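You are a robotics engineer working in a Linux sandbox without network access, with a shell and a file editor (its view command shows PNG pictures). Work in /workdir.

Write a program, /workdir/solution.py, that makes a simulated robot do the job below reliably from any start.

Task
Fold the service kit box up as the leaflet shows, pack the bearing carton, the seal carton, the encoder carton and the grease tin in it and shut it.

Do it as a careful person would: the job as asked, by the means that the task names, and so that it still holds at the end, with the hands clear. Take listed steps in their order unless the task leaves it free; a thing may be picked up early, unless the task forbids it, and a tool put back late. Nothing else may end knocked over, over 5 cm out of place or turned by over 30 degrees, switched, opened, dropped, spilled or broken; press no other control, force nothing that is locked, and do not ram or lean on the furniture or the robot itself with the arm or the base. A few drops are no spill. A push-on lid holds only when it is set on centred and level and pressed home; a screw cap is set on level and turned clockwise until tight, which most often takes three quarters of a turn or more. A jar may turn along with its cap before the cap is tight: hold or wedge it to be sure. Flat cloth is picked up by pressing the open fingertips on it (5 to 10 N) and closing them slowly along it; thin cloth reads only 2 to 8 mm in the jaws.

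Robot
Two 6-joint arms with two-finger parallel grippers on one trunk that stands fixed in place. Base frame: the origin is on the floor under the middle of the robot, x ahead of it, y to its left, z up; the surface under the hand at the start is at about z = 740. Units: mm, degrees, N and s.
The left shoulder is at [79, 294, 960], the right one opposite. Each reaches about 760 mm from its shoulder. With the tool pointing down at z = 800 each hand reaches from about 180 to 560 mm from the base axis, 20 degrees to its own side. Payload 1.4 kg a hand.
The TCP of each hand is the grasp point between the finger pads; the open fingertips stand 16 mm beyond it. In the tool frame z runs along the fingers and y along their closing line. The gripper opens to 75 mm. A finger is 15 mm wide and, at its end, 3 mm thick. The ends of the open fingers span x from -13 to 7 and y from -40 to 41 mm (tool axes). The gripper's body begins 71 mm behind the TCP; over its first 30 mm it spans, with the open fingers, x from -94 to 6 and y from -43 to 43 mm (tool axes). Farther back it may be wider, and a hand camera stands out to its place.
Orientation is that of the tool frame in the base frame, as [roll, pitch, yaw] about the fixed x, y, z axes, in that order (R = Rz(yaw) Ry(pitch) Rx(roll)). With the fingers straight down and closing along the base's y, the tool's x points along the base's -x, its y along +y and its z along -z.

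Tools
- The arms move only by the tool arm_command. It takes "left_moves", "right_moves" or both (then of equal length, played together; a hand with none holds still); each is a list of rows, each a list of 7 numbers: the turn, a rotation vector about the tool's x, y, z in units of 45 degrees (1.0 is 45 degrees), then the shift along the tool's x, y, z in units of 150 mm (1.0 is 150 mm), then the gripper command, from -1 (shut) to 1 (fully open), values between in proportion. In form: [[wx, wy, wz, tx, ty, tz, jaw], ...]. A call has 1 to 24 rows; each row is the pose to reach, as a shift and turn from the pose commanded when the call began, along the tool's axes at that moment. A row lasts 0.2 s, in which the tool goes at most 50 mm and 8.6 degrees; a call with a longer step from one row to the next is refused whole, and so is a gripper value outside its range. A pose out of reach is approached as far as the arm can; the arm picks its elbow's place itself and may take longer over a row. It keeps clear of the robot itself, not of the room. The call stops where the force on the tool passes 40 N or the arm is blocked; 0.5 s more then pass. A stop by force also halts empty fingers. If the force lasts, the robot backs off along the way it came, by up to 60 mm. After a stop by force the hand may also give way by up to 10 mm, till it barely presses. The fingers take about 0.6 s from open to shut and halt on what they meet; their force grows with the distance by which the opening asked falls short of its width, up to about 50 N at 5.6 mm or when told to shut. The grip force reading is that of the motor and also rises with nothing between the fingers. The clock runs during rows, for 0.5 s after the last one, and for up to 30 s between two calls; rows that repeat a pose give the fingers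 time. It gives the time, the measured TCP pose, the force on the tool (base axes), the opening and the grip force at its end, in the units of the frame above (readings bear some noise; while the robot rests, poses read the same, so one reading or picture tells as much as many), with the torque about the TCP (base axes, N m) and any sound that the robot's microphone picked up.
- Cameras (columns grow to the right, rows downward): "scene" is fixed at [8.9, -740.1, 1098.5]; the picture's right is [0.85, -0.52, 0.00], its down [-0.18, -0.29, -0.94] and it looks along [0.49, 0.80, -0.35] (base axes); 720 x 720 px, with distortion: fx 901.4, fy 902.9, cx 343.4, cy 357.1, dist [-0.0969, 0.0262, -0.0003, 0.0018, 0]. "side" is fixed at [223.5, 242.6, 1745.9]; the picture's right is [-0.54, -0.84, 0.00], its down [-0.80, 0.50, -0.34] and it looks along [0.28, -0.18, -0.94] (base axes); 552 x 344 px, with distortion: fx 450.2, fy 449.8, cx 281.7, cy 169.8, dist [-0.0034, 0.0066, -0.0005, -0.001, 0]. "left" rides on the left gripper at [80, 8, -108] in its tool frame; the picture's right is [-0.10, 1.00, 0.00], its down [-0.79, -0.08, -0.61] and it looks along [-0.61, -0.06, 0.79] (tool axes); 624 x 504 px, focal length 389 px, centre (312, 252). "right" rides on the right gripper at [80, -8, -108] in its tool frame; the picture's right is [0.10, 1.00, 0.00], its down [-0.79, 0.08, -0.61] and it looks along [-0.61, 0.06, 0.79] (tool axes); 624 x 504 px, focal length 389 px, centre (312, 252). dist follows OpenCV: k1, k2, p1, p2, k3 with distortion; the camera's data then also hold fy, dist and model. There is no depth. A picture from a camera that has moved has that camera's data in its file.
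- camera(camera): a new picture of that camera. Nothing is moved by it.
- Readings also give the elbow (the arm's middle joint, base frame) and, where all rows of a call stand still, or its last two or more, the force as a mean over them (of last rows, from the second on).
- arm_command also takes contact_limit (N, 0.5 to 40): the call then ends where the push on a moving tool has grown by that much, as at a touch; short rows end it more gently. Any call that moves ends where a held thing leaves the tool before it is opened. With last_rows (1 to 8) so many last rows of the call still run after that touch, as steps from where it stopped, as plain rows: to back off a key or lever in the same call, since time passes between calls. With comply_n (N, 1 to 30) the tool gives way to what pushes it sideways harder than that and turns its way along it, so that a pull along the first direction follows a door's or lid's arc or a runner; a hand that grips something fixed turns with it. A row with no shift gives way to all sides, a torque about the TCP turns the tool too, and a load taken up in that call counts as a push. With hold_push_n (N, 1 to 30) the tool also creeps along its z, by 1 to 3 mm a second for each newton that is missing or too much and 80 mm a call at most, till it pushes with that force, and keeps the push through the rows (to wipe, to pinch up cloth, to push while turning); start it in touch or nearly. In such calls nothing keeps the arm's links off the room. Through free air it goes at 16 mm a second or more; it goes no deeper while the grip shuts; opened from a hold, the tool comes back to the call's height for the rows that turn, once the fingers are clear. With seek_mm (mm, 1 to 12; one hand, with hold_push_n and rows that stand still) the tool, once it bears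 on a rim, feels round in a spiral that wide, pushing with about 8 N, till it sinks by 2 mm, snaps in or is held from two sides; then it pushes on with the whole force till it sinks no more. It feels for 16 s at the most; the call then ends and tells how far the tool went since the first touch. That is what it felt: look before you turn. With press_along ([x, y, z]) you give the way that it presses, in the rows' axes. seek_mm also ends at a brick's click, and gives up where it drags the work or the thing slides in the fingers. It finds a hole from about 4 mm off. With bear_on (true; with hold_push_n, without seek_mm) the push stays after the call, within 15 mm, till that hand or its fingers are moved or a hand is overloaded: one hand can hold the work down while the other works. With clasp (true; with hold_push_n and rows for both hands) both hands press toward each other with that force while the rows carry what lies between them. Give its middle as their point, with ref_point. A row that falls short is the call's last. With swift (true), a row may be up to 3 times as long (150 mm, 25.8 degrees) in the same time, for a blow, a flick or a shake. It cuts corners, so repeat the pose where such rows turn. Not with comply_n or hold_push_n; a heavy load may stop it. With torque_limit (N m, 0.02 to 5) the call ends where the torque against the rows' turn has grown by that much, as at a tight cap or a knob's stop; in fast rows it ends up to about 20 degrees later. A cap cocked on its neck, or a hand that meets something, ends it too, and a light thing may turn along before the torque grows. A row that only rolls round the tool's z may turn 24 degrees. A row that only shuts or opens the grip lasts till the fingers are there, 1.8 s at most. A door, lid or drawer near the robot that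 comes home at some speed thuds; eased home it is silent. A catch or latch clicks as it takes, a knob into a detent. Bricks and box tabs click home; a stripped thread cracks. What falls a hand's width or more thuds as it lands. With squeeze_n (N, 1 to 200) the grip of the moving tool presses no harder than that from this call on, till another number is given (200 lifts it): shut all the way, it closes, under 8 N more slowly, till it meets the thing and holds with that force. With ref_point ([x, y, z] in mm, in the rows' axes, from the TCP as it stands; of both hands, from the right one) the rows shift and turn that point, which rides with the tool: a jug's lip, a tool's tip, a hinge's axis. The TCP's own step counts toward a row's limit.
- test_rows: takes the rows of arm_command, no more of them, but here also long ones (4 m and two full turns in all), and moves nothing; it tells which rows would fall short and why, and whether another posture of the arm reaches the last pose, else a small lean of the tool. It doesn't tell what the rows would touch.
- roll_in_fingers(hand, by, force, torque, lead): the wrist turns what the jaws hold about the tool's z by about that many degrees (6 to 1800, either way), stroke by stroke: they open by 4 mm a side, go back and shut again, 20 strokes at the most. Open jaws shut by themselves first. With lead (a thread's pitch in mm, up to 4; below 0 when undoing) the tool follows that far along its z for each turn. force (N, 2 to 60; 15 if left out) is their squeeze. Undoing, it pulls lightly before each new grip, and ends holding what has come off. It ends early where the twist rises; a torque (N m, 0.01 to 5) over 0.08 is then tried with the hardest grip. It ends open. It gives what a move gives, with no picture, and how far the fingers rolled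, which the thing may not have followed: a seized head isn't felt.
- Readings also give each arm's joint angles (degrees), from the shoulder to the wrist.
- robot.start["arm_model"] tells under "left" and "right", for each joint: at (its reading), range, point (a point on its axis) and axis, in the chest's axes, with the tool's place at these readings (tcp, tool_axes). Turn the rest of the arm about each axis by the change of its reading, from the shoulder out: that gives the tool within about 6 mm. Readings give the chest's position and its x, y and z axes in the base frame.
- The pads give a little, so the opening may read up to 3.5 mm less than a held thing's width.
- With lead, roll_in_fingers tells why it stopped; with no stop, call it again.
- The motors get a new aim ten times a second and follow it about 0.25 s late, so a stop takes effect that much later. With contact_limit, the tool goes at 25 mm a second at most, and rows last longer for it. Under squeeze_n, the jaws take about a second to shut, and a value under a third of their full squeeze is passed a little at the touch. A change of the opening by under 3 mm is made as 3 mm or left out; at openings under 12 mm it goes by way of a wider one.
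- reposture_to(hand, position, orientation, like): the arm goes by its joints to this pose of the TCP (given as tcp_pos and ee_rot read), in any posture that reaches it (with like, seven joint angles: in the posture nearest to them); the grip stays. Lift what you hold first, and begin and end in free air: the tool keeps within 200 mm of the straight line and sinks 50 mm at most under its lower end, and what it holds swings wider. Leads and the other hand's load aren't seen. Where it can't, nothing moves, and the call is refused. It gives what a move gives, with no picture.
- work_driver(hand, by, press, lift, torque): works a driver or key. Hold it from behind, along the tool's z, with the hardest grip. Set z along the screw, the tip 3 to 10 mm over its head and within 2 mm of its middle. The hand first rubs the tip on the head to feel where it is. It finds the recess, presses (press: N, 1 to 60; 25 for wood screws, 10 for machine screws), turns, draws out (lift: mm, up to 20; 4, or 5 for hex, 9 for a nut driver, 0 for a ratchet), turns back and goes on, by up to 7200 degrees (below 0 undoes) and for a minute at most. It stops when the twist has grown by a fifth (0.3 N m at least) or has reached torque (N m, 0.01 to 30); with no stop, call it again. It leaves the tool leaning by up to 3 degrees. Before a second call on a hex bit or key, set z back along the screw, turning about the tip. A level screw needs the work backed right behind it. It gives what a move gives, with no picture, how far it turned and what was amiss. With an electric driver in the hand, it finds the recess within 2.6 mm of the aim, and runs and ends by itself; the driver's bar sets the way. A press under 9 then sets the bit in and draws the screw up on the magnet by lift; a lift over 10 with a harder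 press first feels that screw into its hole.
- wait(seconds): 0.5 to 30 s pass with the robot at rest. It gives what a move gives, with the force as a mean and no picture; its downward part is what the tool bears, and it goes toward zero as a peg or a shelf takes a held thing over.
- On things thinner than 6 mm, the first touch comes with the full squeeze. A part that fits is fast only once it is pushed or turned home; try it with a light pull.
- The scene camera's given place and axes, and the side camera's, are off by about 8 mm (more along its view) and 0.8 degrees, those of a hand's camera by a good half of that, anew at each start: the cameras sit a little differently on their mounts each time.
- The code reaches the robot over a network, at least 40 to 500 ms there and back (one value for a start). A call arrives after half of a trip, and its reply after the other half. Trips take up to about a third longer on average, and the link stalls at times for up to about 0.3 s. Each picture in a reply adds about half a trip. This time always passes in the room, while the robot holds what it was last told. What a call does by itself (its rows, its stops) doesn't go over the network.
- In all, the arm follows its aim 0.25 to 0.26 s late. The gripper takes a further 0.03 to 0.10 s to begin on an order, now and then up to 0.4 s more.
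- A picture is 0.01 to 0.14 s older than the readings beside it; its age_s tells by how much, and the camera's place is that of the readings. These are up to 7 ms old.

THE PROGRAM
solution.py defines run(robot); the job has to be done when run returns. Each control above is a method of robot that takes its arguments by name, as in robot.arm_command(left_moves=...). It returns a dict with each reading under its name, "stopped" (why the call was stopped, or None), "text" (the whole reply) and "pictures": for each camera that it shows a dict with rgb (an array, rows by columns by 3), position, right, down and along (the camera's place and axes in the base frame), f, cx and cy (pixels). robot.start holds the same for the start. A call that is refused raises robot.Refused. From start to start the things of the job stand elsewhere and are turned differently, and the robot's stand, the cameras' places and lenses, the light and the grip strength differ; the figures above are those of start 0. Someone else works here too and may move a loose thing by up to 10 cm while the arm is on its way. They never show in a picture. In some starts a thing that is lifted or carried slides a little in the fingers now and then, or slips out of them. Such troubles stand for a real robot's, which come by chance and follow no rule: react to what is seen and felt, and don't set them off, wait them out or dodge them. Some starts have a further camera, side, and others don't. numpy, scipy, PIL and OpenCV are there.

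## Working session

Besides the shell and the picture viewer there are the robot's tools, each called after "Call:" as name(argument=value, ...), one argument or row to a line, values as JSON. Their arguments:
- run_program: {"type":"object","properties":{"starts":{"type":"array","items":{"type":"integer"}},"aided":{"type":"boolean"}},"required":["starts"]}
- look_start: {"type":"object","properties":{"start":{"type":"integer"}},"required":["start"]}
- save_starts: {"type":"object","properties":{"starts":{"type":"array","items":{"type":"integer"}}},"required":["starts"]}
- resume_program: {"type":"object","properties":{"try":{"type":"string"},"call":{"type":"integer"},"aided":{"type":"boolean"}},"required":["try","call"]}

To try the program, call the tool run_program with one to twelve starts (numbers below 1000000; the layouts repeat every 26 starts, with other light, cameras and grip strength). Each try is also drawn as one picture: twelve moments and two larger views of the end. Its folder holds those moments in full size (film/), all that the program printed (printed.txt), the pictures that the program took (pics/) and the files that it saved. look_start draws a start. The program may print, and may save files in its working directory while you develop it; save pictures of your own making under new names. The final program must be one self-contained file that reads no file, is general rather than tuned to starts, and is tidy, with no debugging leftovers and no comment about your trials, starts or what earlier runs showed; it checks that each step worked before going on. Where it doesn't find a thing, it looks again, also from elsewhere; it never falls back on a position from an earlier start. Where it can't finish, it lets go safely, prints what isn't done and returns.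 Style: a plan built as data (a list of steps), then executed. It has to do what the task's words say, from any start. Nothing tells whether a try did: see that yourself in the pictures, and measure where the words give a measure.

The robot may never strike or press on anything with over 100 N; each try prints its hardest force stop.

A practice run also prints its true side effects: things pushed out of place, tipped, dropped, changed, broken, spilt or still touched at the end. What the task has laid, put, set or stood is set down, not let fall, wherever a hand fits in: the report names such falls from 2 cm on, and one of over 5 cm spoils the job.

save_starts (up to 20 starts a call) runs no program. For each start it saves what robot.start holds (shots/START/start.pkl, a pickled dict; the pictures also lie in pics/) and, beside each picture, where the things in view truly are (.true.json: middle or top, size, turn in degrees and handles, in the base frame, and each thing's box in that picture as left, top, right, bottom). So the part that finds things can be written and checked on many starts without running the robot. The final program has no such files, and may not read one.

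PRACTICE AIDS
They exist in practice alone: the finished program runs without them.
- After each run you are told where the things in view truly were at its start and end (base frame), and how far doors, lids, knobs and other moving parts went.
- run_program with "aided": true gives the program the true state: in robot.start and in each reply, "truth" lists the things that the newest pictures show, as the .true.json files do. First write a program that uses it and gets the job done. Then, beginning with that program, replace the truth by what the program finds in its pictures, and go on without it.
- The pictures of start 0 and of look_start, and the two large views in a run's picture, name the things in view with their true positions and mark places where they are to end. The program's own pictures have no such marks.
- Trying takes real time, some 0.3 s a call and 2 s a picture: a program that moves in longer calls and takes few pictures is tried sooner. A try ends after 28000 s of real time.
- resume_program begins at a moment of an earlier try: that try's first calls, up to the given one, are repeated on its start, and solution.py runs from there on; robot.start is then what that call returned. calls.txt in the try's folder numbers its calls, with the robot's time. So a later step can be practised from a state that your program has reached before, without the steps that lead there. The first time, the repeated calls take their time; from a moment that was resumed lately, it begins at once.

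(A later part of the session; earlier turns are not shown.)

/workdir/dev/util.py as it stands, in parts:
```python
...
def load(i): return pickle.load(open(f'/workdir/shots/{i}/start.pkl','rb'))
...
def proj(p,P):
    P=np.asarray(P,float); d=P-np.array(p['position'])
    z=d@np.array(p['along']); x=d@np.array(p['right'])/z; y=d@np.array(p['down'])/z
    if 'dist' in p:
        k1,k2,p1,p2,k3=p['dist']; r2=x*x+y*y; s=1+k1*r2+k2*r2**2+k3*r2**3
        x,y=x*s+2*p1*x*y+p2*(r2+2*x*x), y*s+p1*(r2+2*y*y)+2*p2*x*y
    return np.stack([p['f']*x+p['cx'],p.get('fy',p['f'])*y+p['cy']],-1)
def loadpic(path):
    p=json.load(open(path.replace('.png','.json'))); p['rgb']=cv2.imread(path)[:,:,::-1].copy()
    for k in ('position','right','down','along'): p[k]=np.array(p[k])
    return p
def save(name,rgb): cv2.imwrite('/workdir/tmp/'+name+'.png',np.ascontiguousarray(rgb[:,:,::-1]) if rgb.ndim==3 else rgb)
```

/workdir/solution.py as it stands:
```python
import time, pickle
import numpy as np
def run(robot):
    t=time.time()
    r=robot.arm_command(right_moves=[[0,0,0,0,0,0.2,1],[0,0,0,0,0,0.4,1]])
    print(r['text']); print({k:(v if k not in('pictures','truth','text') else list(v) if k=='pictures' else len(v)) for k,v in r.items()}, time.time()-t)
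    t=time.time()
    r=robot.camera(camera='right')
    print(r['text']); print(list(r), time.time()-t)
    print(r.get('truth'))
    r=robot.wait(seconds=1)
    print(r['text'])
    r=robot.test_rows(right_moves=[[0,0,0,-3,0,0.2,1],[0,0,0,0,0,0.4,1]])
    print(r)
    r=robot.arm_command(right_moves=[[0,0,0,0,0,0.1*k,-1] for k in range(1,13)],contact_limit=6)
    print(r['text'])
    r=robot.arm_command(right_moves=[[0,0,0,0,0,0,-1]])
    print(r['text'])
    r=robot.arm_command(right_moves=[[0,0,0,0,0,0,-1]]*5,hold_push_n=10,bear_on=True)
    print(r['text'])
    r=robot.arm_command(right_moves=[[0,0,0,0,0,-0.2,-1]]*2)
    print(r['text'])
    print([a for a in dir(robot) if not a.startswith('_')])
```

View /workdir/tmp/rect.png

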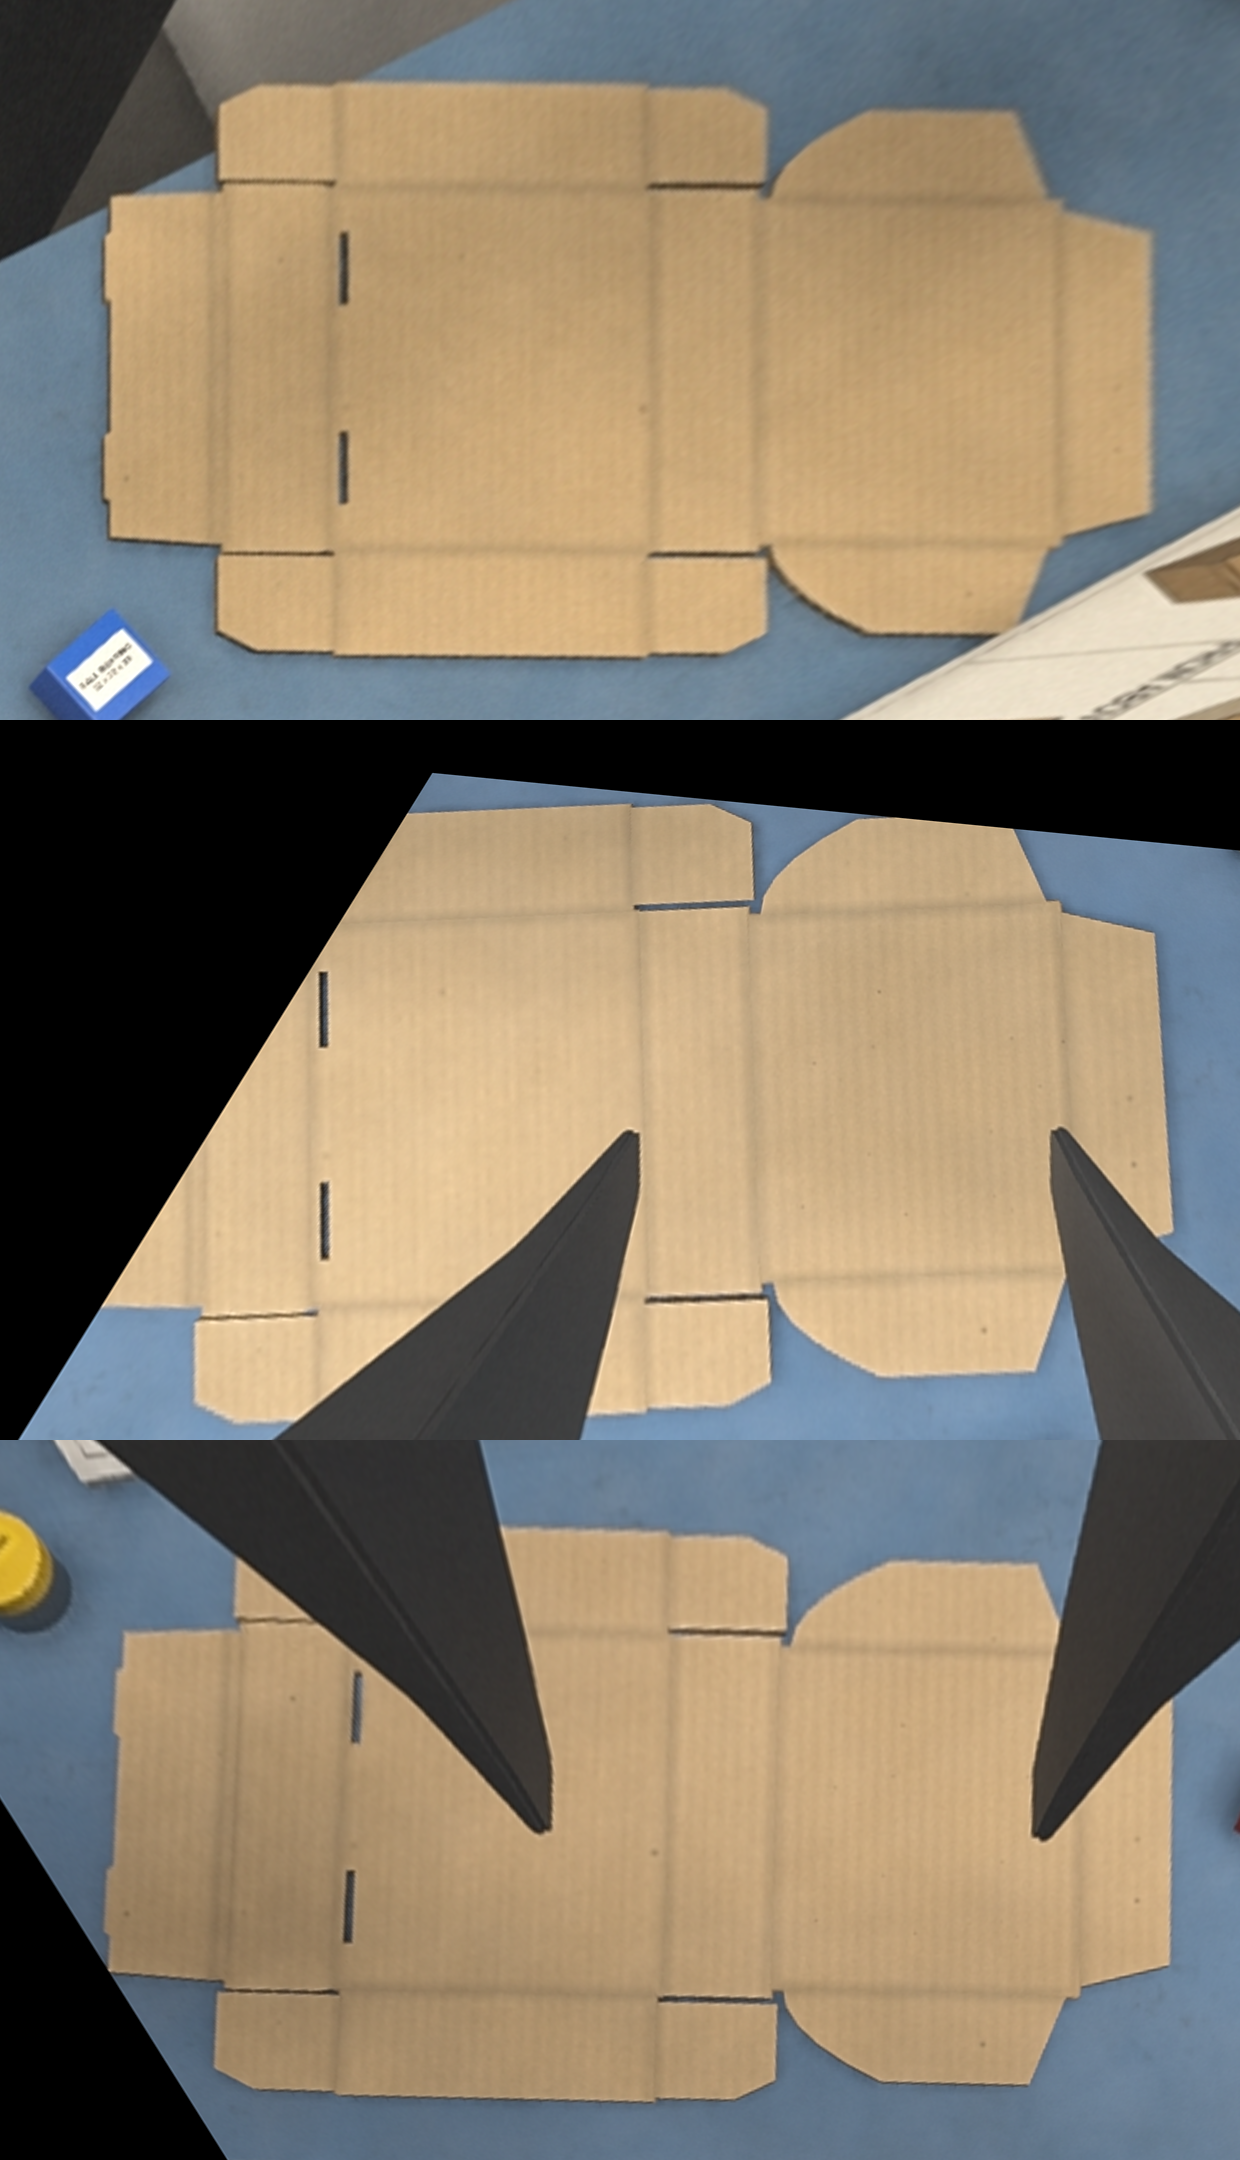

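```bash
cd /workdir; cat > dev/core0.py <<'E'
import math, time, pickle, os
import numpy as np, cv2
from scipy.spatial.transform import Rotation as Rot
def unit(v):
    v=np.asarray(v,float); return v/np.linalg.norm(v)
def rot(axis,deg): return Rot.from_rotvec(unit(axis)*math.radians(deg)).as_matrix()
def logm(R): return np.degrees(Rot.from_matrix(R).as_rotvec())
def expm(w): return Rot.from_rotvec(np.radians(w)).as_matrix()
def frame(z,x):
    z=unit(z); x=np.asarray(x,float); x=unit(x-z*(x@z)); return np.column_stack([x,np.cross(z,x),z])
DOWN=frame([0,0,-1],[-1,0,0])
class Bot:
    def __init__(s,robot):
        s.r=robot; s.last=robot.start; s.cmd={}; s.jaw={}; s.n=0; s.log=[]; s.truth=robot.start.get('truth')
        for h in('left','right'):
            s.cmd[h]=s.pose(h); s.jaw[h]=75 if s.last[h+'_grip_width']>70 else 0
    def pose(s,h):
        return np.array(s.last[h+'_tcp_pos'],float),Rot.from_euler('xyz',s.last[h+'_ee_rot'],degrees=True).as_matrix()
    def go(s,left=None,right=None,step=30,turn=7,hold=0,**kw):
        """each: list of (p,R,jaw) waypoints, equal length"""
        W={h:w for h,w in(('left',left),('right',right)) if w}
        rows={h:[] for h in W}; cur={h:(*s.cmd[h],s.jaw[h]) for h in W}
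        for k in range(len(next(iter(W.values())))):
            tg={h:tuple(c if w is None else w for w,c in zip(W[h][k],cur[h])) for h in W}
            n=max(1,*[max(math.ceil(np.linalg.norm(np.asarray(tg[h][0])-cur[h][0])/step),math.ceil(np.linalg.norm(logm(cur[h][1].T@tg[h][1]))/turn)) for h in W])
            for h in W:
                p0,R0,j0=cur[h]; p1,R1,j1=tg[h]; p1=np.asarray(p1,float); w=logm(R0.T@R1)
                for i in range(1,n+1): rows[h].append((p0+(p1-p0)*i/n,R0@expm(w*i/n),j0+(j1-j0)*i/n))
                cur[h]=(p1,R1,j1)
        for h in W: rows[h]+=[rows[h][-1]]*hold
        N=len(next(iter(rows.values())))
        for a in range(0,N,24):
            args={}
            for h in W:
                p0,R0=s.cmd[h]
                args[h+'_moves']=[[*map(float,logm(R0.T@R)/45),*map(float,R0.T@(p-p0)/150),float(np.clip(j/37.5-1,-1,1))] for p,R,j in rows[h][a:a+24]]
            r=s.r.arm_command(**args,**kw); s.last=r; s.n+=1; s.truth=r.get('truth')
            s.log.append((s.n,{h:rows[h][a:a+24][-1] for h in W},{k:v for k,v in r.items() if k!='pictures'}))
            for h in W:
                p,R,j=rows[h][a:a+24][-1]; s.jaw[h]=j
                s.cmd[h]=s.pose(h) if r['stopped'] else (p,R)
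            if r['stopped']: print('   stopped:',r['stopped']); break
        return r
    def show(s,h,tag=''):
        p,R=s.pose(h); pc,Rc=s.cmd[h]
        print(s.n,tag,h,p.round(1),'err',(p-pc).round(1),logm(R@Rc.T).round(1),'F',s.last[h+'_ft_force'],s.last.get(h+'_mean force',''),'w',s.last[h+'_grip_width'],'q',s.last[h+'_joint angles'])
    def pic(s,c):
        r=s.r.camera(camera=c); s.n+=1; s.truth=r.get('truth'); s.log.append((s.n,c,{k:v for k,v in r.items() if k!='pictures'})); return r['pictures'][c]
    def angles(s,tag=''):
        T=s.truth or []
        print(s.n,tag,' '.join(f"{t['name'][16:].replace(' ','_')}={t['now']:.0f}" for t in T if 'now' in t and abs(t['now'])>0.5),[(t['centre'],t['yaw'],t['tilt']) for t in T if t['name']=='service kit box'])
    def dump(s): pickle.dump(s.log,open('log.pkl','wb'))
E
cat dev/core0.py > solution.py; cat >> solution.py <<'E'
def run(robot):
    print(os.getcwd(), os.path.exists('/workdir/dev/core0.py'))
    b=Bot(robot)
    cam=robot.start['pictures']['scene']; c=np.array(cam['position']); a=np.array(cam['along'])
    yaw=math.degrees(math.atan2(a[1],a[0]))
    b.go(left=[([300,400,950],DOWN,75)])
    for yw,j in [(yaw-90,75),(yaw,75),(yaw,0)]:
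        b.go(right=[([290,-290,820],rot([0,0,1],yw)@DOWN,j)],hold=3); b.show('right'); b.pic('scene'); b.pic('right')
    b.go(right=[([290,-290,900],DOWN,40)],hold=3); b.pic('right')
    b.go(right=[([290,-290,820],rot([0,0,1],yaw-180)@DOWN,75)],hold=3); b.show('right'); b.pic('scene'); b.pic('side')
    b.dump()
E
```

```text
(no output)
```

Call:
run_program(
  starts=[0],
)

```text
start 0: the program ran to its end; ended at 21 s after 15 calls; force stops 0; side effects: none; picture: runs/004_start0/film.png
truly, at the start (base frame, mm): service kit box middle [486.0, -14.0, 741.0], turned -12.0 degrees; bearing carton middle [465.0, -266.0, 748.0], turned -118.0 degrees; service kit box inside top [486.0, -12.0, 743.0], turned -12.0 degrees; seal carton middle [378.0, -371.0, 748.0], turned 101.0 degrees; encoder carton middle [453.0, 384.0, 749.0], turned -117.0 degrees; grease tin middle [716.0, 294.0, 749.0], turned -147.0 degrees; service kit box left lid wing middle [427.0, 219.0, 741.0], turned to 0.0 degrees (shut 90.0, open 0.0); service kit box left front ear middle [347.0, -94.0, 741.0], turned to -0.0 degrees (shut 90.0, open 0.0); service kit box left back ear middle [393.0, 116.0, 741.0], turned to 0.0 degrees (shut 90.0, open 0.0); service kit box inner wall middle [450.0, -178.0, 741.0], turned to -0.0 degrees (shut 90.0, open 0.0); service kit box wall top middle [456.0, -149.0, 741.0], turned to -0.0 degrees (shut 90.0, open 0.0); service kit box front wall middle [463.0, -120.0, 741.0], turned to -0.0 degrees (shut 90.0, open 0.0); service kit box lid middle [531.0, 193.0, 741.0], turned to 0.0 degrees (shut 90.0, open 0.0); service kit box back wall middle [509.0, 92.0, 741.0], turned to -0.0 degrees (shut 90.0, open 0.0); service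 kit box left side middle [370.0, 11.0, 741.0], turned to 0.0 degrees (shut 90.0, open 0.0); service kit box lid flap middle [552.0, 289.0, 741.0], turned to 0.0 degrees (shut 90.0, open 0.0)
truly, at the end (base frame, mm): service kit box middle [486.0, -14.0, 741.0], turned -12.0 degrees; bearing carton middle [465.0, -266.0, 748.0], turned -118.0 degrees; service kit box inside top [486.0, -12.0, 743.0], turned -12.0 degrees; seal carton middle [378.0, -371.0, 748.0], turned 101.0 degrees; encoder carton middle [453.0, 384.0, 749.0], turned -117.0 degrees; grease tin middle [716.0, 294.0, 749.0], turned -147.0 degrees; service kit box inner wall middle [450.0, -178.0, 741.0], turned to -0.0 degrees (shut 90.0, open 0.0); service kit box left front ear middle [347.0, -94.0, 741.0], turned to -0.0 degrees (shut 90.0, open 0.0); service kit box wall top middle [456.0, -149.0, 741.0], turned to -0.0 degrees (shut 90.0, open 0.0); service kit box front wall middle [463.0, -120.0, 741.0], turned to -0.0 degrees (shut 90.0, open 0.0); service kit box left lid wing middle [427.0, 219.0, 741.0], turned to 0.0 degrees (shut 90.0, open 0.0); service kit box left side middle [370.0, 11.0, 741.0], turned to 0.0 degrees (shut 90.0, open 0.0); service kit box right front ear middle [578.0, -144.0, 741.0], turned to -0.0 degrees (shut 90.0, open 0.0); service kit box lid flap middle [552.0, 289.0, 741.0], turned to 0.0 degrees (shut 90.0, open 0.0); service kit box left back ear middle [393.0, 116.0, 741.0], turned to 0.0 degrees (shut 90.0, open 0.0); service kit box lid middle [531.0, 193.0, 741.0], turned to 0.0 degrees (shut 90.0, open 0.0)
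truly, parts that move: service kit box left lid wing turns from 90 (shut) to 0 (open) degrees: 0 at the start, 0 to 0 on the way, 0 at the end; service kit box left front ear turns from 90 (shut) to 0 (open) degrees: -0 at the start, -0 to -0 on the way, -0 at the end; service kit box left back ear turns from 90 (shut) to 0 (open) degrees: 0 at the start, 0 to 0 on the way, 0 at the end; service kit box inner wall turns from 90 (shut) to 0 (open) degrees: -0 at the start, -0 to -0 on the way, -0 at the end; service kit box wall top turns from 90 (shut) to 0 (open) degrees: -0 at the start, -0 to -0 on the way, -0 at the end; service kit box front wall turns from 90 (shut) to 0 (open) degrees: -0 at the start, -0 to -0 on the way, -0 at the end; service kit box lid turns from 90 (shut) to 0 (open) degrees: 0 at the start, 0 to 0 on the way, 0 at the end; service kit box back wall turns from 90 (shut) to 0 (open) degrees: -0 at the start, -0 to -0 on the way, -0 at the end
/workdir/runs/004_start0 True
2  right [ 291.5 -288.5  819.7] err [ 1.5  1.5 -0.3] [-0.1 -0.3  0.4] F [0.4, -0.6, -0.2] [-0.05, 0.54, 1.22] w 74.9 q [-2.4, 11.3, 0.0, 131.4, 37.0, 90.1, 28.9]
5  right [ 289.4 -289.9  819.8] err [-0.6  0.1 -0.2] [ 0.   0.2 -0.3] F [1.2, -0.7, -1.0] [1.25, 0.03, -1.12] w 74.9 q [10.6, 9.4, 0.0, 133.8, 36.9, 89.9, -47.4]
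8  right [ 289.3 -290.1  820.2] err [-0.7 -0.1  0.2] [-0.   0.1 -0.1] F [-0.2, -0.6, -0.3] [-0.02, -0.34, -0.08] w 0.0 q [10.6, 9.3, 0.0, 133.9, 36.9, 90.0, -47.6]
13  right [ 289.9 -290.8  818.9] err [-0.1 -0.8 -1.1] [-0.1  0.3 -0.1] F [1.2, -1.0, -1.0] [0.75, -1.66, -0.21] w 72.9 q [-7.7, -0.4, 0.0, 144.9, 35.7, 90.1, 114.1]
```

```bash
cd /workdir; ls runs/004_start0/pics; python3 - <<'E'
import sys; sys.path.insert(0,'/workdir/dev')
from util import *
from core0 import *
import glob
L=pickle.load(open('runs/004_start0/log.pkl','rb'))
out=[]
for n in (3,6,9,14):
    p=loadpic(f'runs/004_start0/pics/{n:03d}_scene.png')
    r=[l for l in L if l[0]==n-1][0][2]
    P=np.array(r['right_tcp_pos']); R=Rot.from_euler('xyz',r['right_ee_rot'],degrees=True).as_matrix()
    im=p['rgb'].copy(); im=(255*(im/255.)**0.6).astype(np.uint8)
    im=cv2.resize(im,None,fx=1.3,fy=1.3,interpolation=cv2.INTER_CUBIC)
    for q in [(0,0,0),(0,0,16),(0,37.5,16),(0,-37.5,16),(-94,0,-71),(6,0,-71),(80,-8,-108),(-43.6,0,-166),(-43.6,0,-240)]:
        x=proj(p,P+R@np.array(q))*1.3; cv2.circle(im,tuple(int(v) for v in x),3,(255,0,0),-1)
    out.append(im)
save('a',np.vstack([np.hstack(out[:2]),np.hstack(out[2:])]))
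E
```

```text
000_left.json
000_left.png
000_right.json
000_right.png
000_scene.json
000_scene.png
000_side.json
000_side.png
003_scene.json
003_scene.png
004_right.json
004_right.png
006_scene.json
006_scene.png
007_right.json
007_right.png
009_scene.json
009_scene.png
010_right.json
010_right.png
012_right.json
012_right.png
015_scene.json
015_scene.png
016_side.json
016_side.pngTraceback (most recent call last):
  File "<stdin>", line 8, in <module>
  File "/workdir/dev/util.py", line 23, in loadpic
    p=json.load(open(path.replace('.png','.json'))); p['rgb']=cv2.imread(path)[:,:,::-1].copy()
                ~~~~^^^^^^^^^^^^^^^^^^^^^^^^^^^^^^
FileNotFoundError: [Errno 2] No such file or directory: 'runs/004_start0/pics/014_scene.json'
```

View /workdir/tmp/a.png

```text
The path /workdir/tmp/a.png does not exist. Please provide a valid path.
```

```bash
cd /workdir; cat runs/004_start0/calls.txt; python3 - <<'E'
import sys; sys.path.insert(0,'/workdir/dev')
from util import *
from core0 import *
import glob
L=pickle.load(open('runs/004_start0/log.pkl','rb'))
out=[]
for n,m in ((3,2),(6,5),(9,8),(15,13)):
    p=loadpic(f'runs/004_start0/pics/{n:03d}_scene.png')
    r=[l for l in L if l[0]==m][0][2]
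    P=np.array(r['right_tcp_pos']); R=Rot.from_euler('xyz',r['right_ee_rot'],degrees=True).as_matrix()
    im=p['rgb'].copy(); im=(255*(im/255.)**0.6).astype(np.uint8)
    im=cv2.resize(im,None,fx=1.3,fy=1.3,interpolation=cv2.INTER_CUBIC)
    for q in [(0,0,0),(0,0,16),(0,37.5,16),(0,-37.5,16),(-94,0,-71),(6,0,-71),(80,-8,-108),(-43.6,0,-166),(-43.6,0,-240)]:
        x=proj(p,P+R@np.array(q))*1.3; cv2.circle(im,tuple(int(v) for v in x),3,(255,0,0),-1)
    out.append(im)
save('a',np.vstack([np.hstack(out[:2]),np.hstack(out[2:])]))
E
```

```text
1 2.3 s arm_command
2 5.0 s arm_command
3 5.2 s camera
4 5.5 s camera
5 9.4 s arm_command
6 9.6 s camera
7 9.9 s camera
8 11.9 s arm_command
9 12.0 s camera
10 12.3 s camera
11 15.5 s arm_command
12 15.7 s camera
13 20.6 s arm_command
14 20.8 s camera
15 21.1 s camera
```

View /workdir/tmp/a.png

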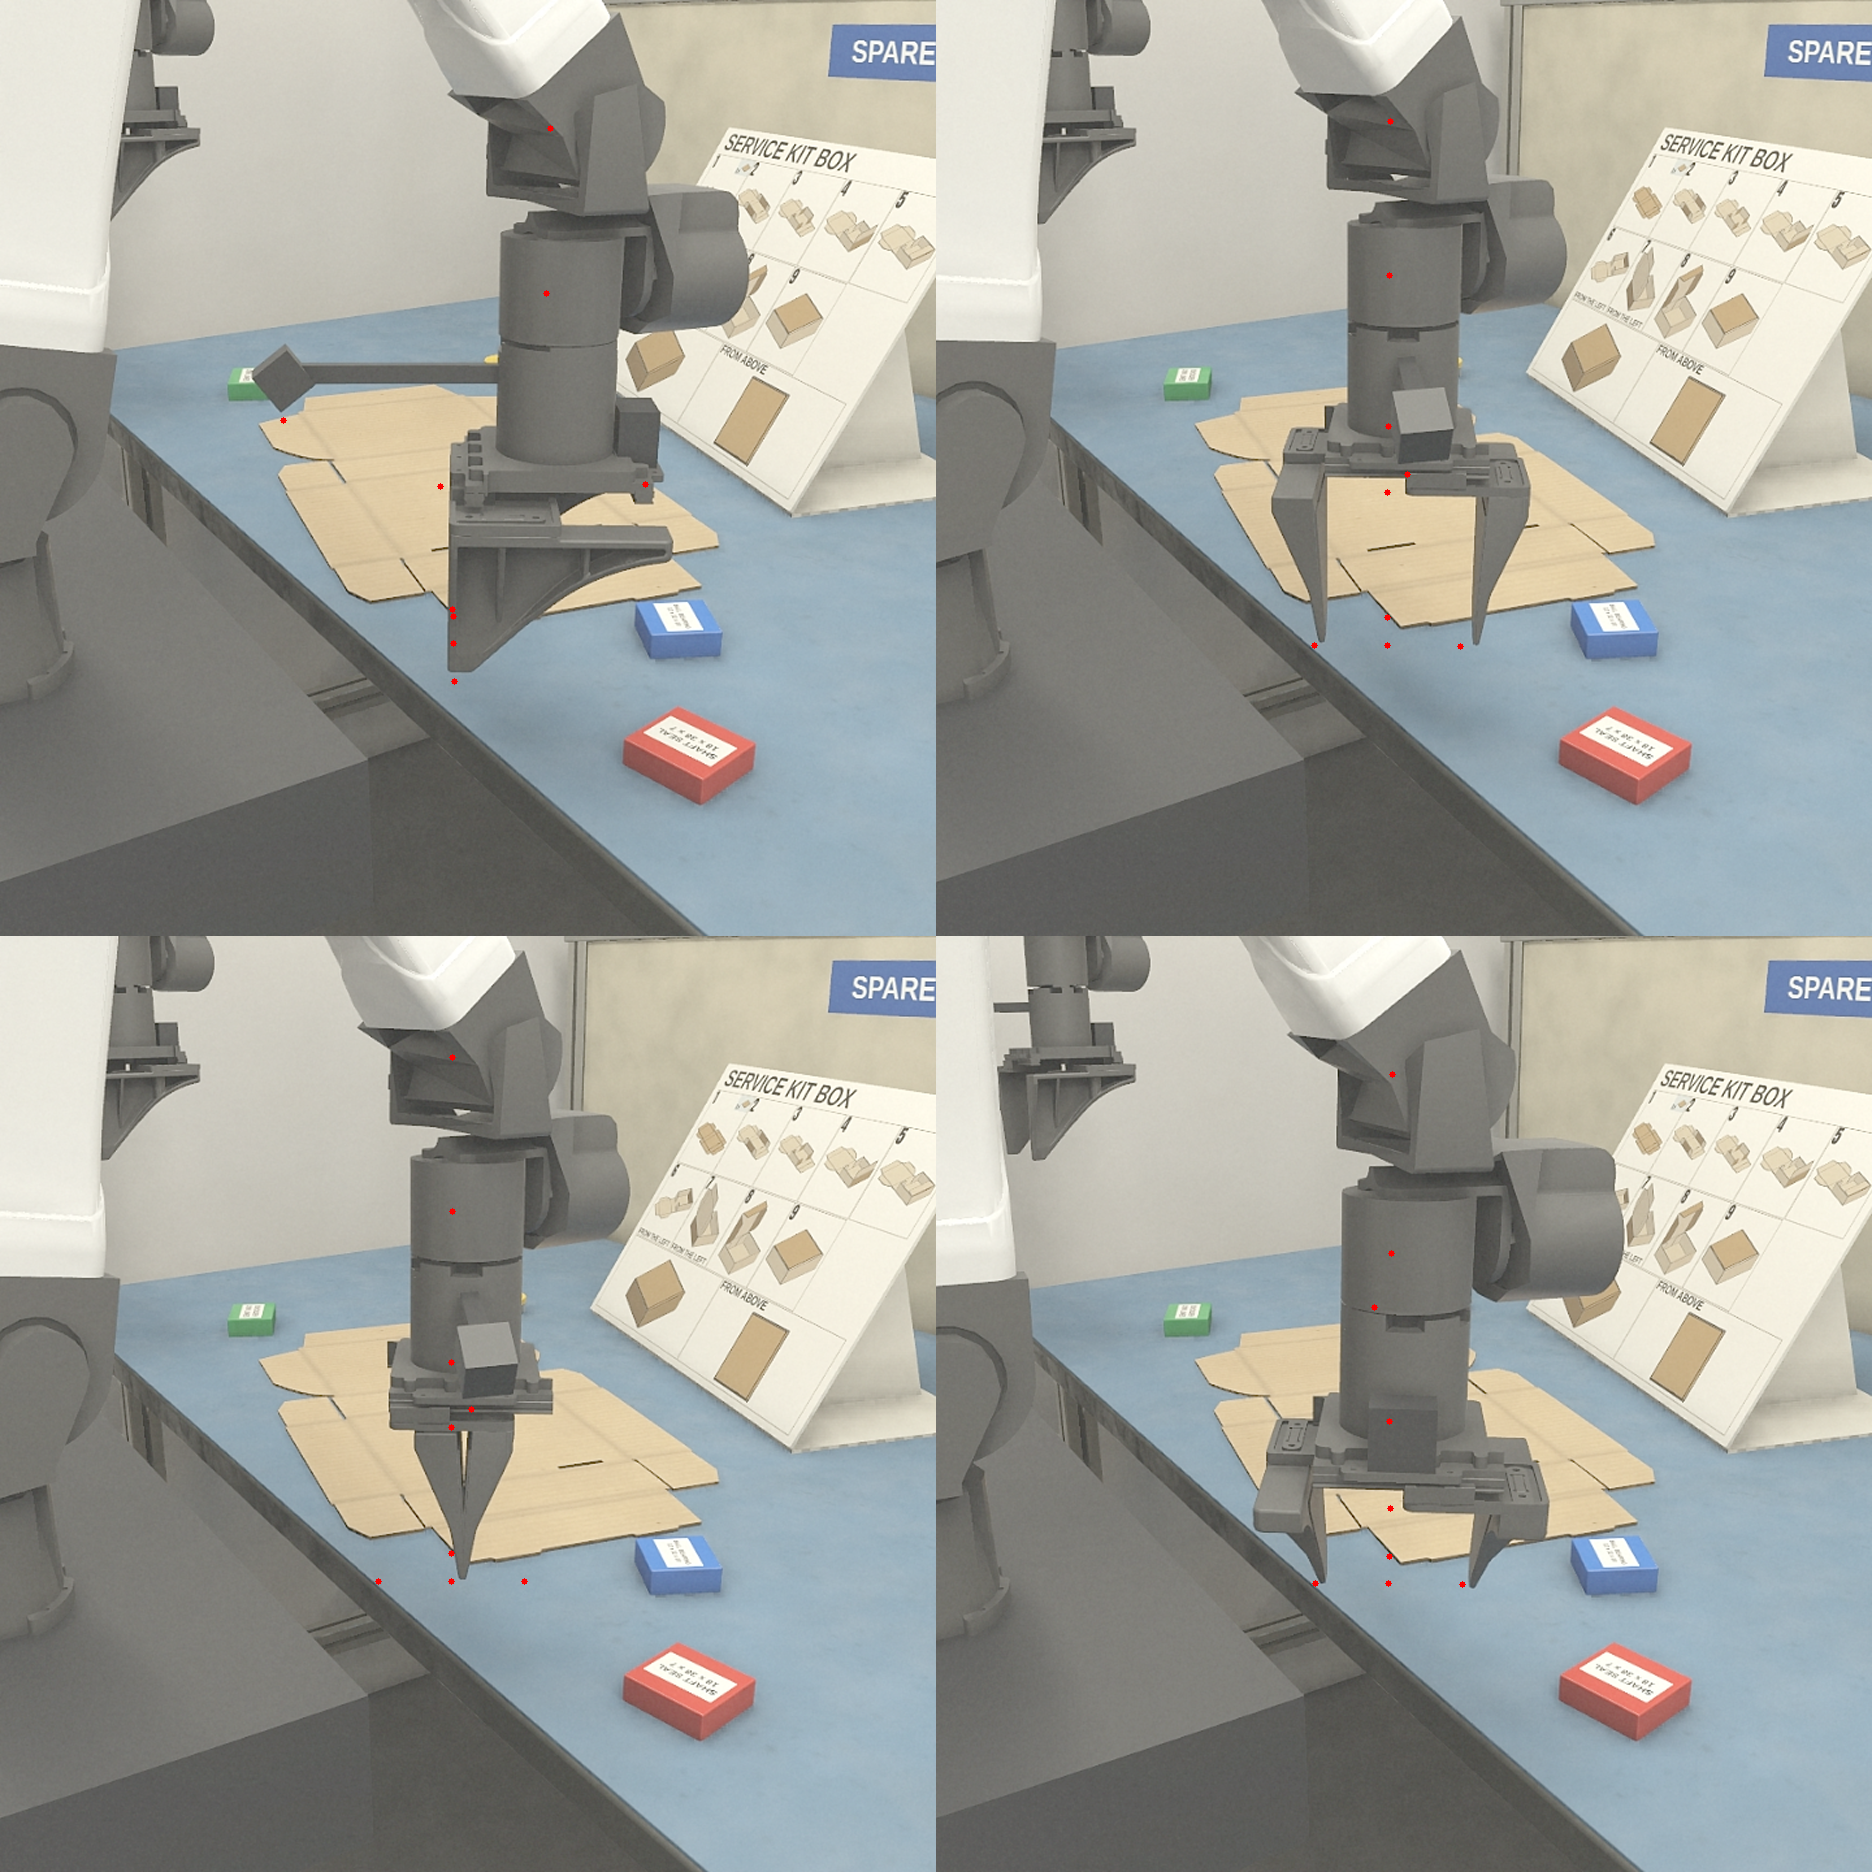

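```bash
cd /workdir; cat >> dev/core0.py <<'E'
def tool(yaw,lean=0,toward=0):
    """tool down, turned by yaw; then fingers leaning by lean towards heading 'toward'"""
    t=math.radians(toward)
    return rot([math.sin(t),-math.cos(t),0],lean)@rot([0,0,1],yaw)@DOWN
def at(tip,R,jaw,off=(0,0,16)): return (np.asarray(tip,float)-R@np.asarray(off,float),R,jaw)
def tip(b,h,off=(0,0,16)):
    p,R=b.pose(h); return p+R@np.asarray(off,float)
def touch(b,h,xy,R,jaw,off=(0,0,16),z0=765):
    b.go(**{h:[at([*xy,z0+40],R,jaw,off),at([*xy,z0],R,jaw,off)]})
    b.go(**{h:[at([*xy,722],R,jaw,off)]},step=5,contact_limit=5); b.show(h,'touch'); return tip(b,h,off)[2]
def press(b,h,n):
    b.go(**{h:[(None,None,None)]},hold=4,hold_push_n=n,bear_on=True); b.show(h,'press')
E
cat dev/core0.py > solution.py; cat >> solution.py <<'E'
def run(robot):
    b=Bot(robot)
    cx,cy=457,-28
    RL=tool(-60,20,-70)
    touch(b,'left',(cx,cy+50),RL,0); press(b,'left',12)
    R=tool(90,20,0)
    hx=cx-91.5; y=cy-30
    z=touch(b,'right',(hx-53-15,y),R,0)
    b.pic('scene'); b.pic('right')
    b.go(right=[at([hx-53-15,y,z-2],R,0),at([hx-53+4,y,z-2],R,0)],step=4); b.show('right','push'); b.pic('right'); b.pic('scene'); b.angles()
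    for th in (10,20,35,50):
        t=math.radians(th)
        b.go(right=[at([hx-49*math.cos(t),y,z+49*math.sin(t)],R,0)],step=4); b.show('right',f'arc{th}'); b.angles()
    b.pic('scene')
    for dx in (-15,0,15,25):
        b.go(right=[at([hx+dx,y,z+35],R,0)],step=6); b.show('right',f'dx{dx}'); b.angles()
        b.go(right=[at([hx-45,y,z+35],R,0)],step=10); b.show('right',f'back'); b.angles()
    robot.wait(seconds=10); b.pic('scene'); b.angles('10 s')
    b.dump()
E
cat > dev/sheet.py <<'E'
import sys,glob,cv2,numpy as np,re
run=sorted(glob.glob(f'/workdir/runs/{sys.argv[1]}*'))[-1]; pat=sys.argv[2] if len(sys.argv)>2 else ''
lo=int(sys.argv[3]) if len(sys.argv)>3 else 1; hi=int(sys.argv[4]) if len(sys.argv)>4 else 99999
W=int(sys.argv[5]) if len(sys.argv)>5 else 600; C=int(sys.argv[6]) if len(sys.argv)>6 else 3
fs=[f for f in glob.glob(run+'/pics/*.png') if re.search(pat,f.split('/')[-1]) and lo<=int(f.split('/')[-1].split('_')[0])<=hi]
fs.sort(key=lambda f:int(f.split('/')[-1].split('_')[0]))
ims=[]
for f in fs:
    im=cv2.imread(f); s=W/im.shape[1]; im=cv2.resize(im,None,fx=s,fy=s,interpolation=cv2.INTER_AREA); im=im[:,:W]
    cv2.putText(im,f.split('/')[-1][:-4],(5,18),0,0.6,(0,255,255),2); ims.append(im)
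rows=[]
for i in range(0,len(ims),C):
    r=ims[i:i+C]; H=max(x.shape[0] for x in r); o=np.zeros((H,W*C,3),np.uint8)
    for k,x in enumerate(r): o[:x.shape[0],k*W:k*W+x.shape[1]]=x
    rows.append(o)
cv2.imwrite('/workdir/tmp/s.png',np.vstack(rows)); print(run,len(ims))
E
```

```text
(no output)
```

Call:
run_program(
  starts=[25],
  aided=true,
)

```text
start 25: the program ran to its end; ended at 50 s after 25 calls; force stops 0; side effects: sk box is still touched; picture: runs/005_start25/film.png
truly, at the start (base frame, mm): service kit box middle [457.0, -28.0, 741.0], turned 0.0 degrees; bearing carton middle [384.0, -449.0, 748.0], turned -152.0 degrees; service kit box inside top [457.0, -27.0, 743.0], turned 0.0 degrees; seal carton middle [611.0, -319.0, 748.0], turned -27.0 degrees; encoder carton middle [603.0, 352.0, 749.0], turned -13.0 degrees; grease tin middle [466.0, 455.0, 749.0], turned -113.0 degrees; service kit box lid flap middle [458.0, 281.0, 741.0], turned to 0.0 degrees (shut 90.0, open 0.0); service kit box left lid wing middle [350.0, 187.0, 741.0], turned to 0.0 degrees (shut 90.0, open 0.0); service kit box inner wall middle [456.0, -196.0, 741.0], turned to -0.0 degrees (shut 90.0, open 0.0); service kit box left front ear middle [338.0, -135.0, 741.0], turned to -0.0 degrees (shut 90.0, open 0.0); service kit box lid middle [458.0, 183.0, 741.0], turned to 0.0 degrees (shut 90.0, open 0.0); service kit box wall top middle [456.0, -167.0, 741.0], turned to -0.0 degrees (shut 90.0, open 0.0); service kit box front wall middle [456.0, -137.0, 741.0], turned to -0.0 degrees (shut 90.0, open 0.0)
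truly, at the end (base frame, mm): service kit box middle [461.0, -31.0, 741.0], turned 1.0 degrees; bearing carton middle [384.0, -449.0, 748.0], turned -152.0 degrees; service kit box inside top [461.0, -29.0, 743.0], turned 1.0 degrees; seal carton middle [611.0, -319.0, 748.0], turned -27.0 degrees; encoder carton middle [603.0, 352.0, 749.0], turned -13.0 degrees; grease tin middle [466.0, 455.0, 749.0], turned -113.0 degrees; service kit box back wall middle [460.0, 77.0, 741.0], turned to 0.0 degrees (shut 90.0, open 0.0); service kit box left side middle [343.0, -32.0, 742.0], turned to 0.0 degrees (shut 90.0, open 0.0); service kit box left front ear middle [345.0, -140.0, 742.0], turned to 0.0 degrees (shut 90.0, open 0.0); service kit box right back ear middle [578.0, 78.0, 742.0], turned to 0.0 degrees (shut 90.0, open 0.0); service kit box left back ear middle [342.0, 75.0, 742.0], turned to 0.0 degrees (shut 90.0, open 0.0); service kit box right side middle [580.0, -30.0, 742.0], turned to 0.0 degrees (shut 90.0, open 0.0); service kit box lid middle [459.0, 180.0, 741.0], turned to -0.0 degrees (shut 90.0, open 0.0); service kit box front wall middle [463.0, -139.0, 742.0], turned to 0.0 degrees (shut 90.0, open 0.0); service kit box wall top middle [463.0, -169.0, 742.0], turned to 0.0 degrees (shut 90.0, open 0.0); service kit box right lid wing middle [566.0, 185.0, 742.0], turned to 0.0 degrees (shut 90.0, open 0.0)
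truly, parts that move: service kit box lid flap turns from 90 (shut) to 0 (open) degrees: 0 at the start, 0 to 0 on the way, 0 at the end; service kit box left lid wing turns from 90 (shut) to 0 (open) degrees: 0 at the start, 0 to 0 on the way, 0 at the end; service kit box inner wall turns from 90 (shut) to 0 (open) degrees: -0 at the start, -0 to -0 on the way, 0 at the end; service kit box left front ear turns from 90 (shut) to 0 (open) degrees: -0 at the start, -0 to -0 on the way, 0 at the end; service kit box lid turns from 90 (shut) to 0 (open) degrees: 0 at the start, 0 to 0 on the way, -0 at the end; service kit box wall top turns from 90 (shut) to 0 (open) degrees: -0 at the start, -0 to -0 on the way, 0 at the end; service kit box front wall turns from 90 (shut) to 0 (open) degrees: -0 at the start, -0 to -0 on the way, 0 at the end; service kit box back wall turns from 90 (shut) to 0 (open) degrees: -0 at the start, -0 to -0 on the way, 0 at the end
w 0.0 q [58.6, 32.4, 0.0, 121.8, 14.8, 107.1, -32.8]
8 push right [297.4 -58.9 759.1] err [-13.6  -0.9   1.6] [-0.2  2.7  0.7] F [-6.2, -1.0, 4.5]  w 0.0 q [56.7, 33.0, 0.0, 120.0, 17.3, 104.4, -35.3]
10   [([458.0, -29.0, 741.0], 0.0, 0)]
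11 arc10 right [302.2 -62.9 761.9] err [-9.6 -4.9 -6.1] [-0.7  2.6  0.1] F [-2.3, -0.7, -0.1]  w 0.0 q [55.8, 32.7, 0.0, 119.5, 18.3, 104.6, -35.6]
11   [([461.0, -31.0, 741.0], 1.0, 0)]
12 arc20 right [309.2 -58.9 771.4] err [-4.8 -0.9 -4.9] [0.1 1.3 0.2] F [-0.7, -1.0, -1.5]  w 0.0 q [55.4, 31.6, 0.0, 118.8, 18.6, 105.2, -36.2]
12   [([461.0, -31.0, 741.0], 1.0, 0)]
13 arc35 right [317.2 -58.5 783.7] err [-2.7 -0.5 -3.9] [0.1 1.  0.3] F [-2.0, -1.1, 0.1]  w 0.0 q [54.6, 30.3, 0.0, 117.2, 21.1, 105.2, -37.2]
13   [([461.0, -31.0, 741.0], 1.0, 0)]
14 arc50 right [325.4 -58.3 793.3] err [-3.1 -0.3 -3.8] [-0.   0.8  0.2] F [0.1, 2.3, -3.5]  w 0.0 q [53.6, 29.6, 0.0, 115.5, 23.1, 105.2, -38.2]
14   [([461.0, -31.0, 741.0], 1.0, 0)]
16 dx-15 right [345.  -57.8 794.6] err [-0.   0.2  0.1] [0.3 0.  0.1] F [-2.8, -3.5, 0.7]  w 0.0 q [51.3, 31.0, 0.0, 113.0, 22.9, 105.2, -40.5]
16   [([461.0, -31.0, 741.0], 1.0, 0)]
17 back right [315.8 -60.  792.6] err [ 0.8 -2.  -1.9] [-0.4  0.7  0.3] F [1.7, 1.3, -0.6]  w 0.0 q [54.9, 28.8, 0.0, 117.2, 22.8, 105.9, -37.0]
17   [([461.0, -31.0, 741.0], 1.0, 0)]
18 dx0 right [359.8 -58.6 794.8] err [-0.2 -0.6  0.3] [ 0.  -0.2  0.1] F [0.7, 0.6, -0.6]  w 0.0 q [49.7, 32.5, 0.0, 110.5, 23.5, 105.3, -42.2]
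18   [([461.0, -31.0, 741.0], 1.0, 0)]
19 back right [313.9 -59.8 792.4] err [-1.1 -1.8 -2.1] [-0.4  0.7  0.3] F [2.0, 2.7, -0.3]  w 0.0 q [55.1, 28.7, 0.0, 117.4, 22.8, 105.9, -36.8]
19   [([461.0, -31.0, 741.0], 1.0, 0)]
20 dx15 right [371.5 -58.4 795.6] err [-3.5 -0.4  1.1] [-0.1 -0.2  0. ] F [-4.0, -4.4, 1.1]  w 0.0 q [48.4, 33.7, 0.0, 108.3, 24.3, 105.0, -43.5]
20   [([461.0, -31.0, 741.0], 1.0, 0)]
21 back right [309.2 -60.6 791.5] err [-5.8 -2.6 -3. ] [-0.4  0.7  0.3] F [3.1, 1.7, -3.2]  w 0.0 q [55.7, 28.3, 0.0, 118.3, 22.4, 106.0, -36.2]
21   [([461.0, -31.0, 741.0], 1.0, 0)]
22 dx25 right [372.6 -59.3 795.7] err [-12.4  -1.3   1.2] [-0.  -0.3  0. ] F [-1.3, -0.9, 1.4]  w 0.0 q [48.2, 33.7, 0.0, 108.3, 24.2, 105.0, -43.7]
22   [([461.0, -31.0, 741.0], 1.0, 0)]
23 back right [302.9 -61.4 792.6] err [-12.1  -3.4  -1.9] [-0.5  0.7  0.3] F [1.0, 1.6, -0.5]  w 0.0 q [56.5, 27.6, 0.0, 119.2, 22.6, 106.2, -35.3]
23   [([461.0, -31.0, 741.0], 1.0, 0)]
24 10 s  [([461.0, -31.0, 741.0], 1.0, 0)]
```

```bash
cd /workdir; python3 dev/sheet.py 005
```

```text
/workdir/runs/005_start25 6
```

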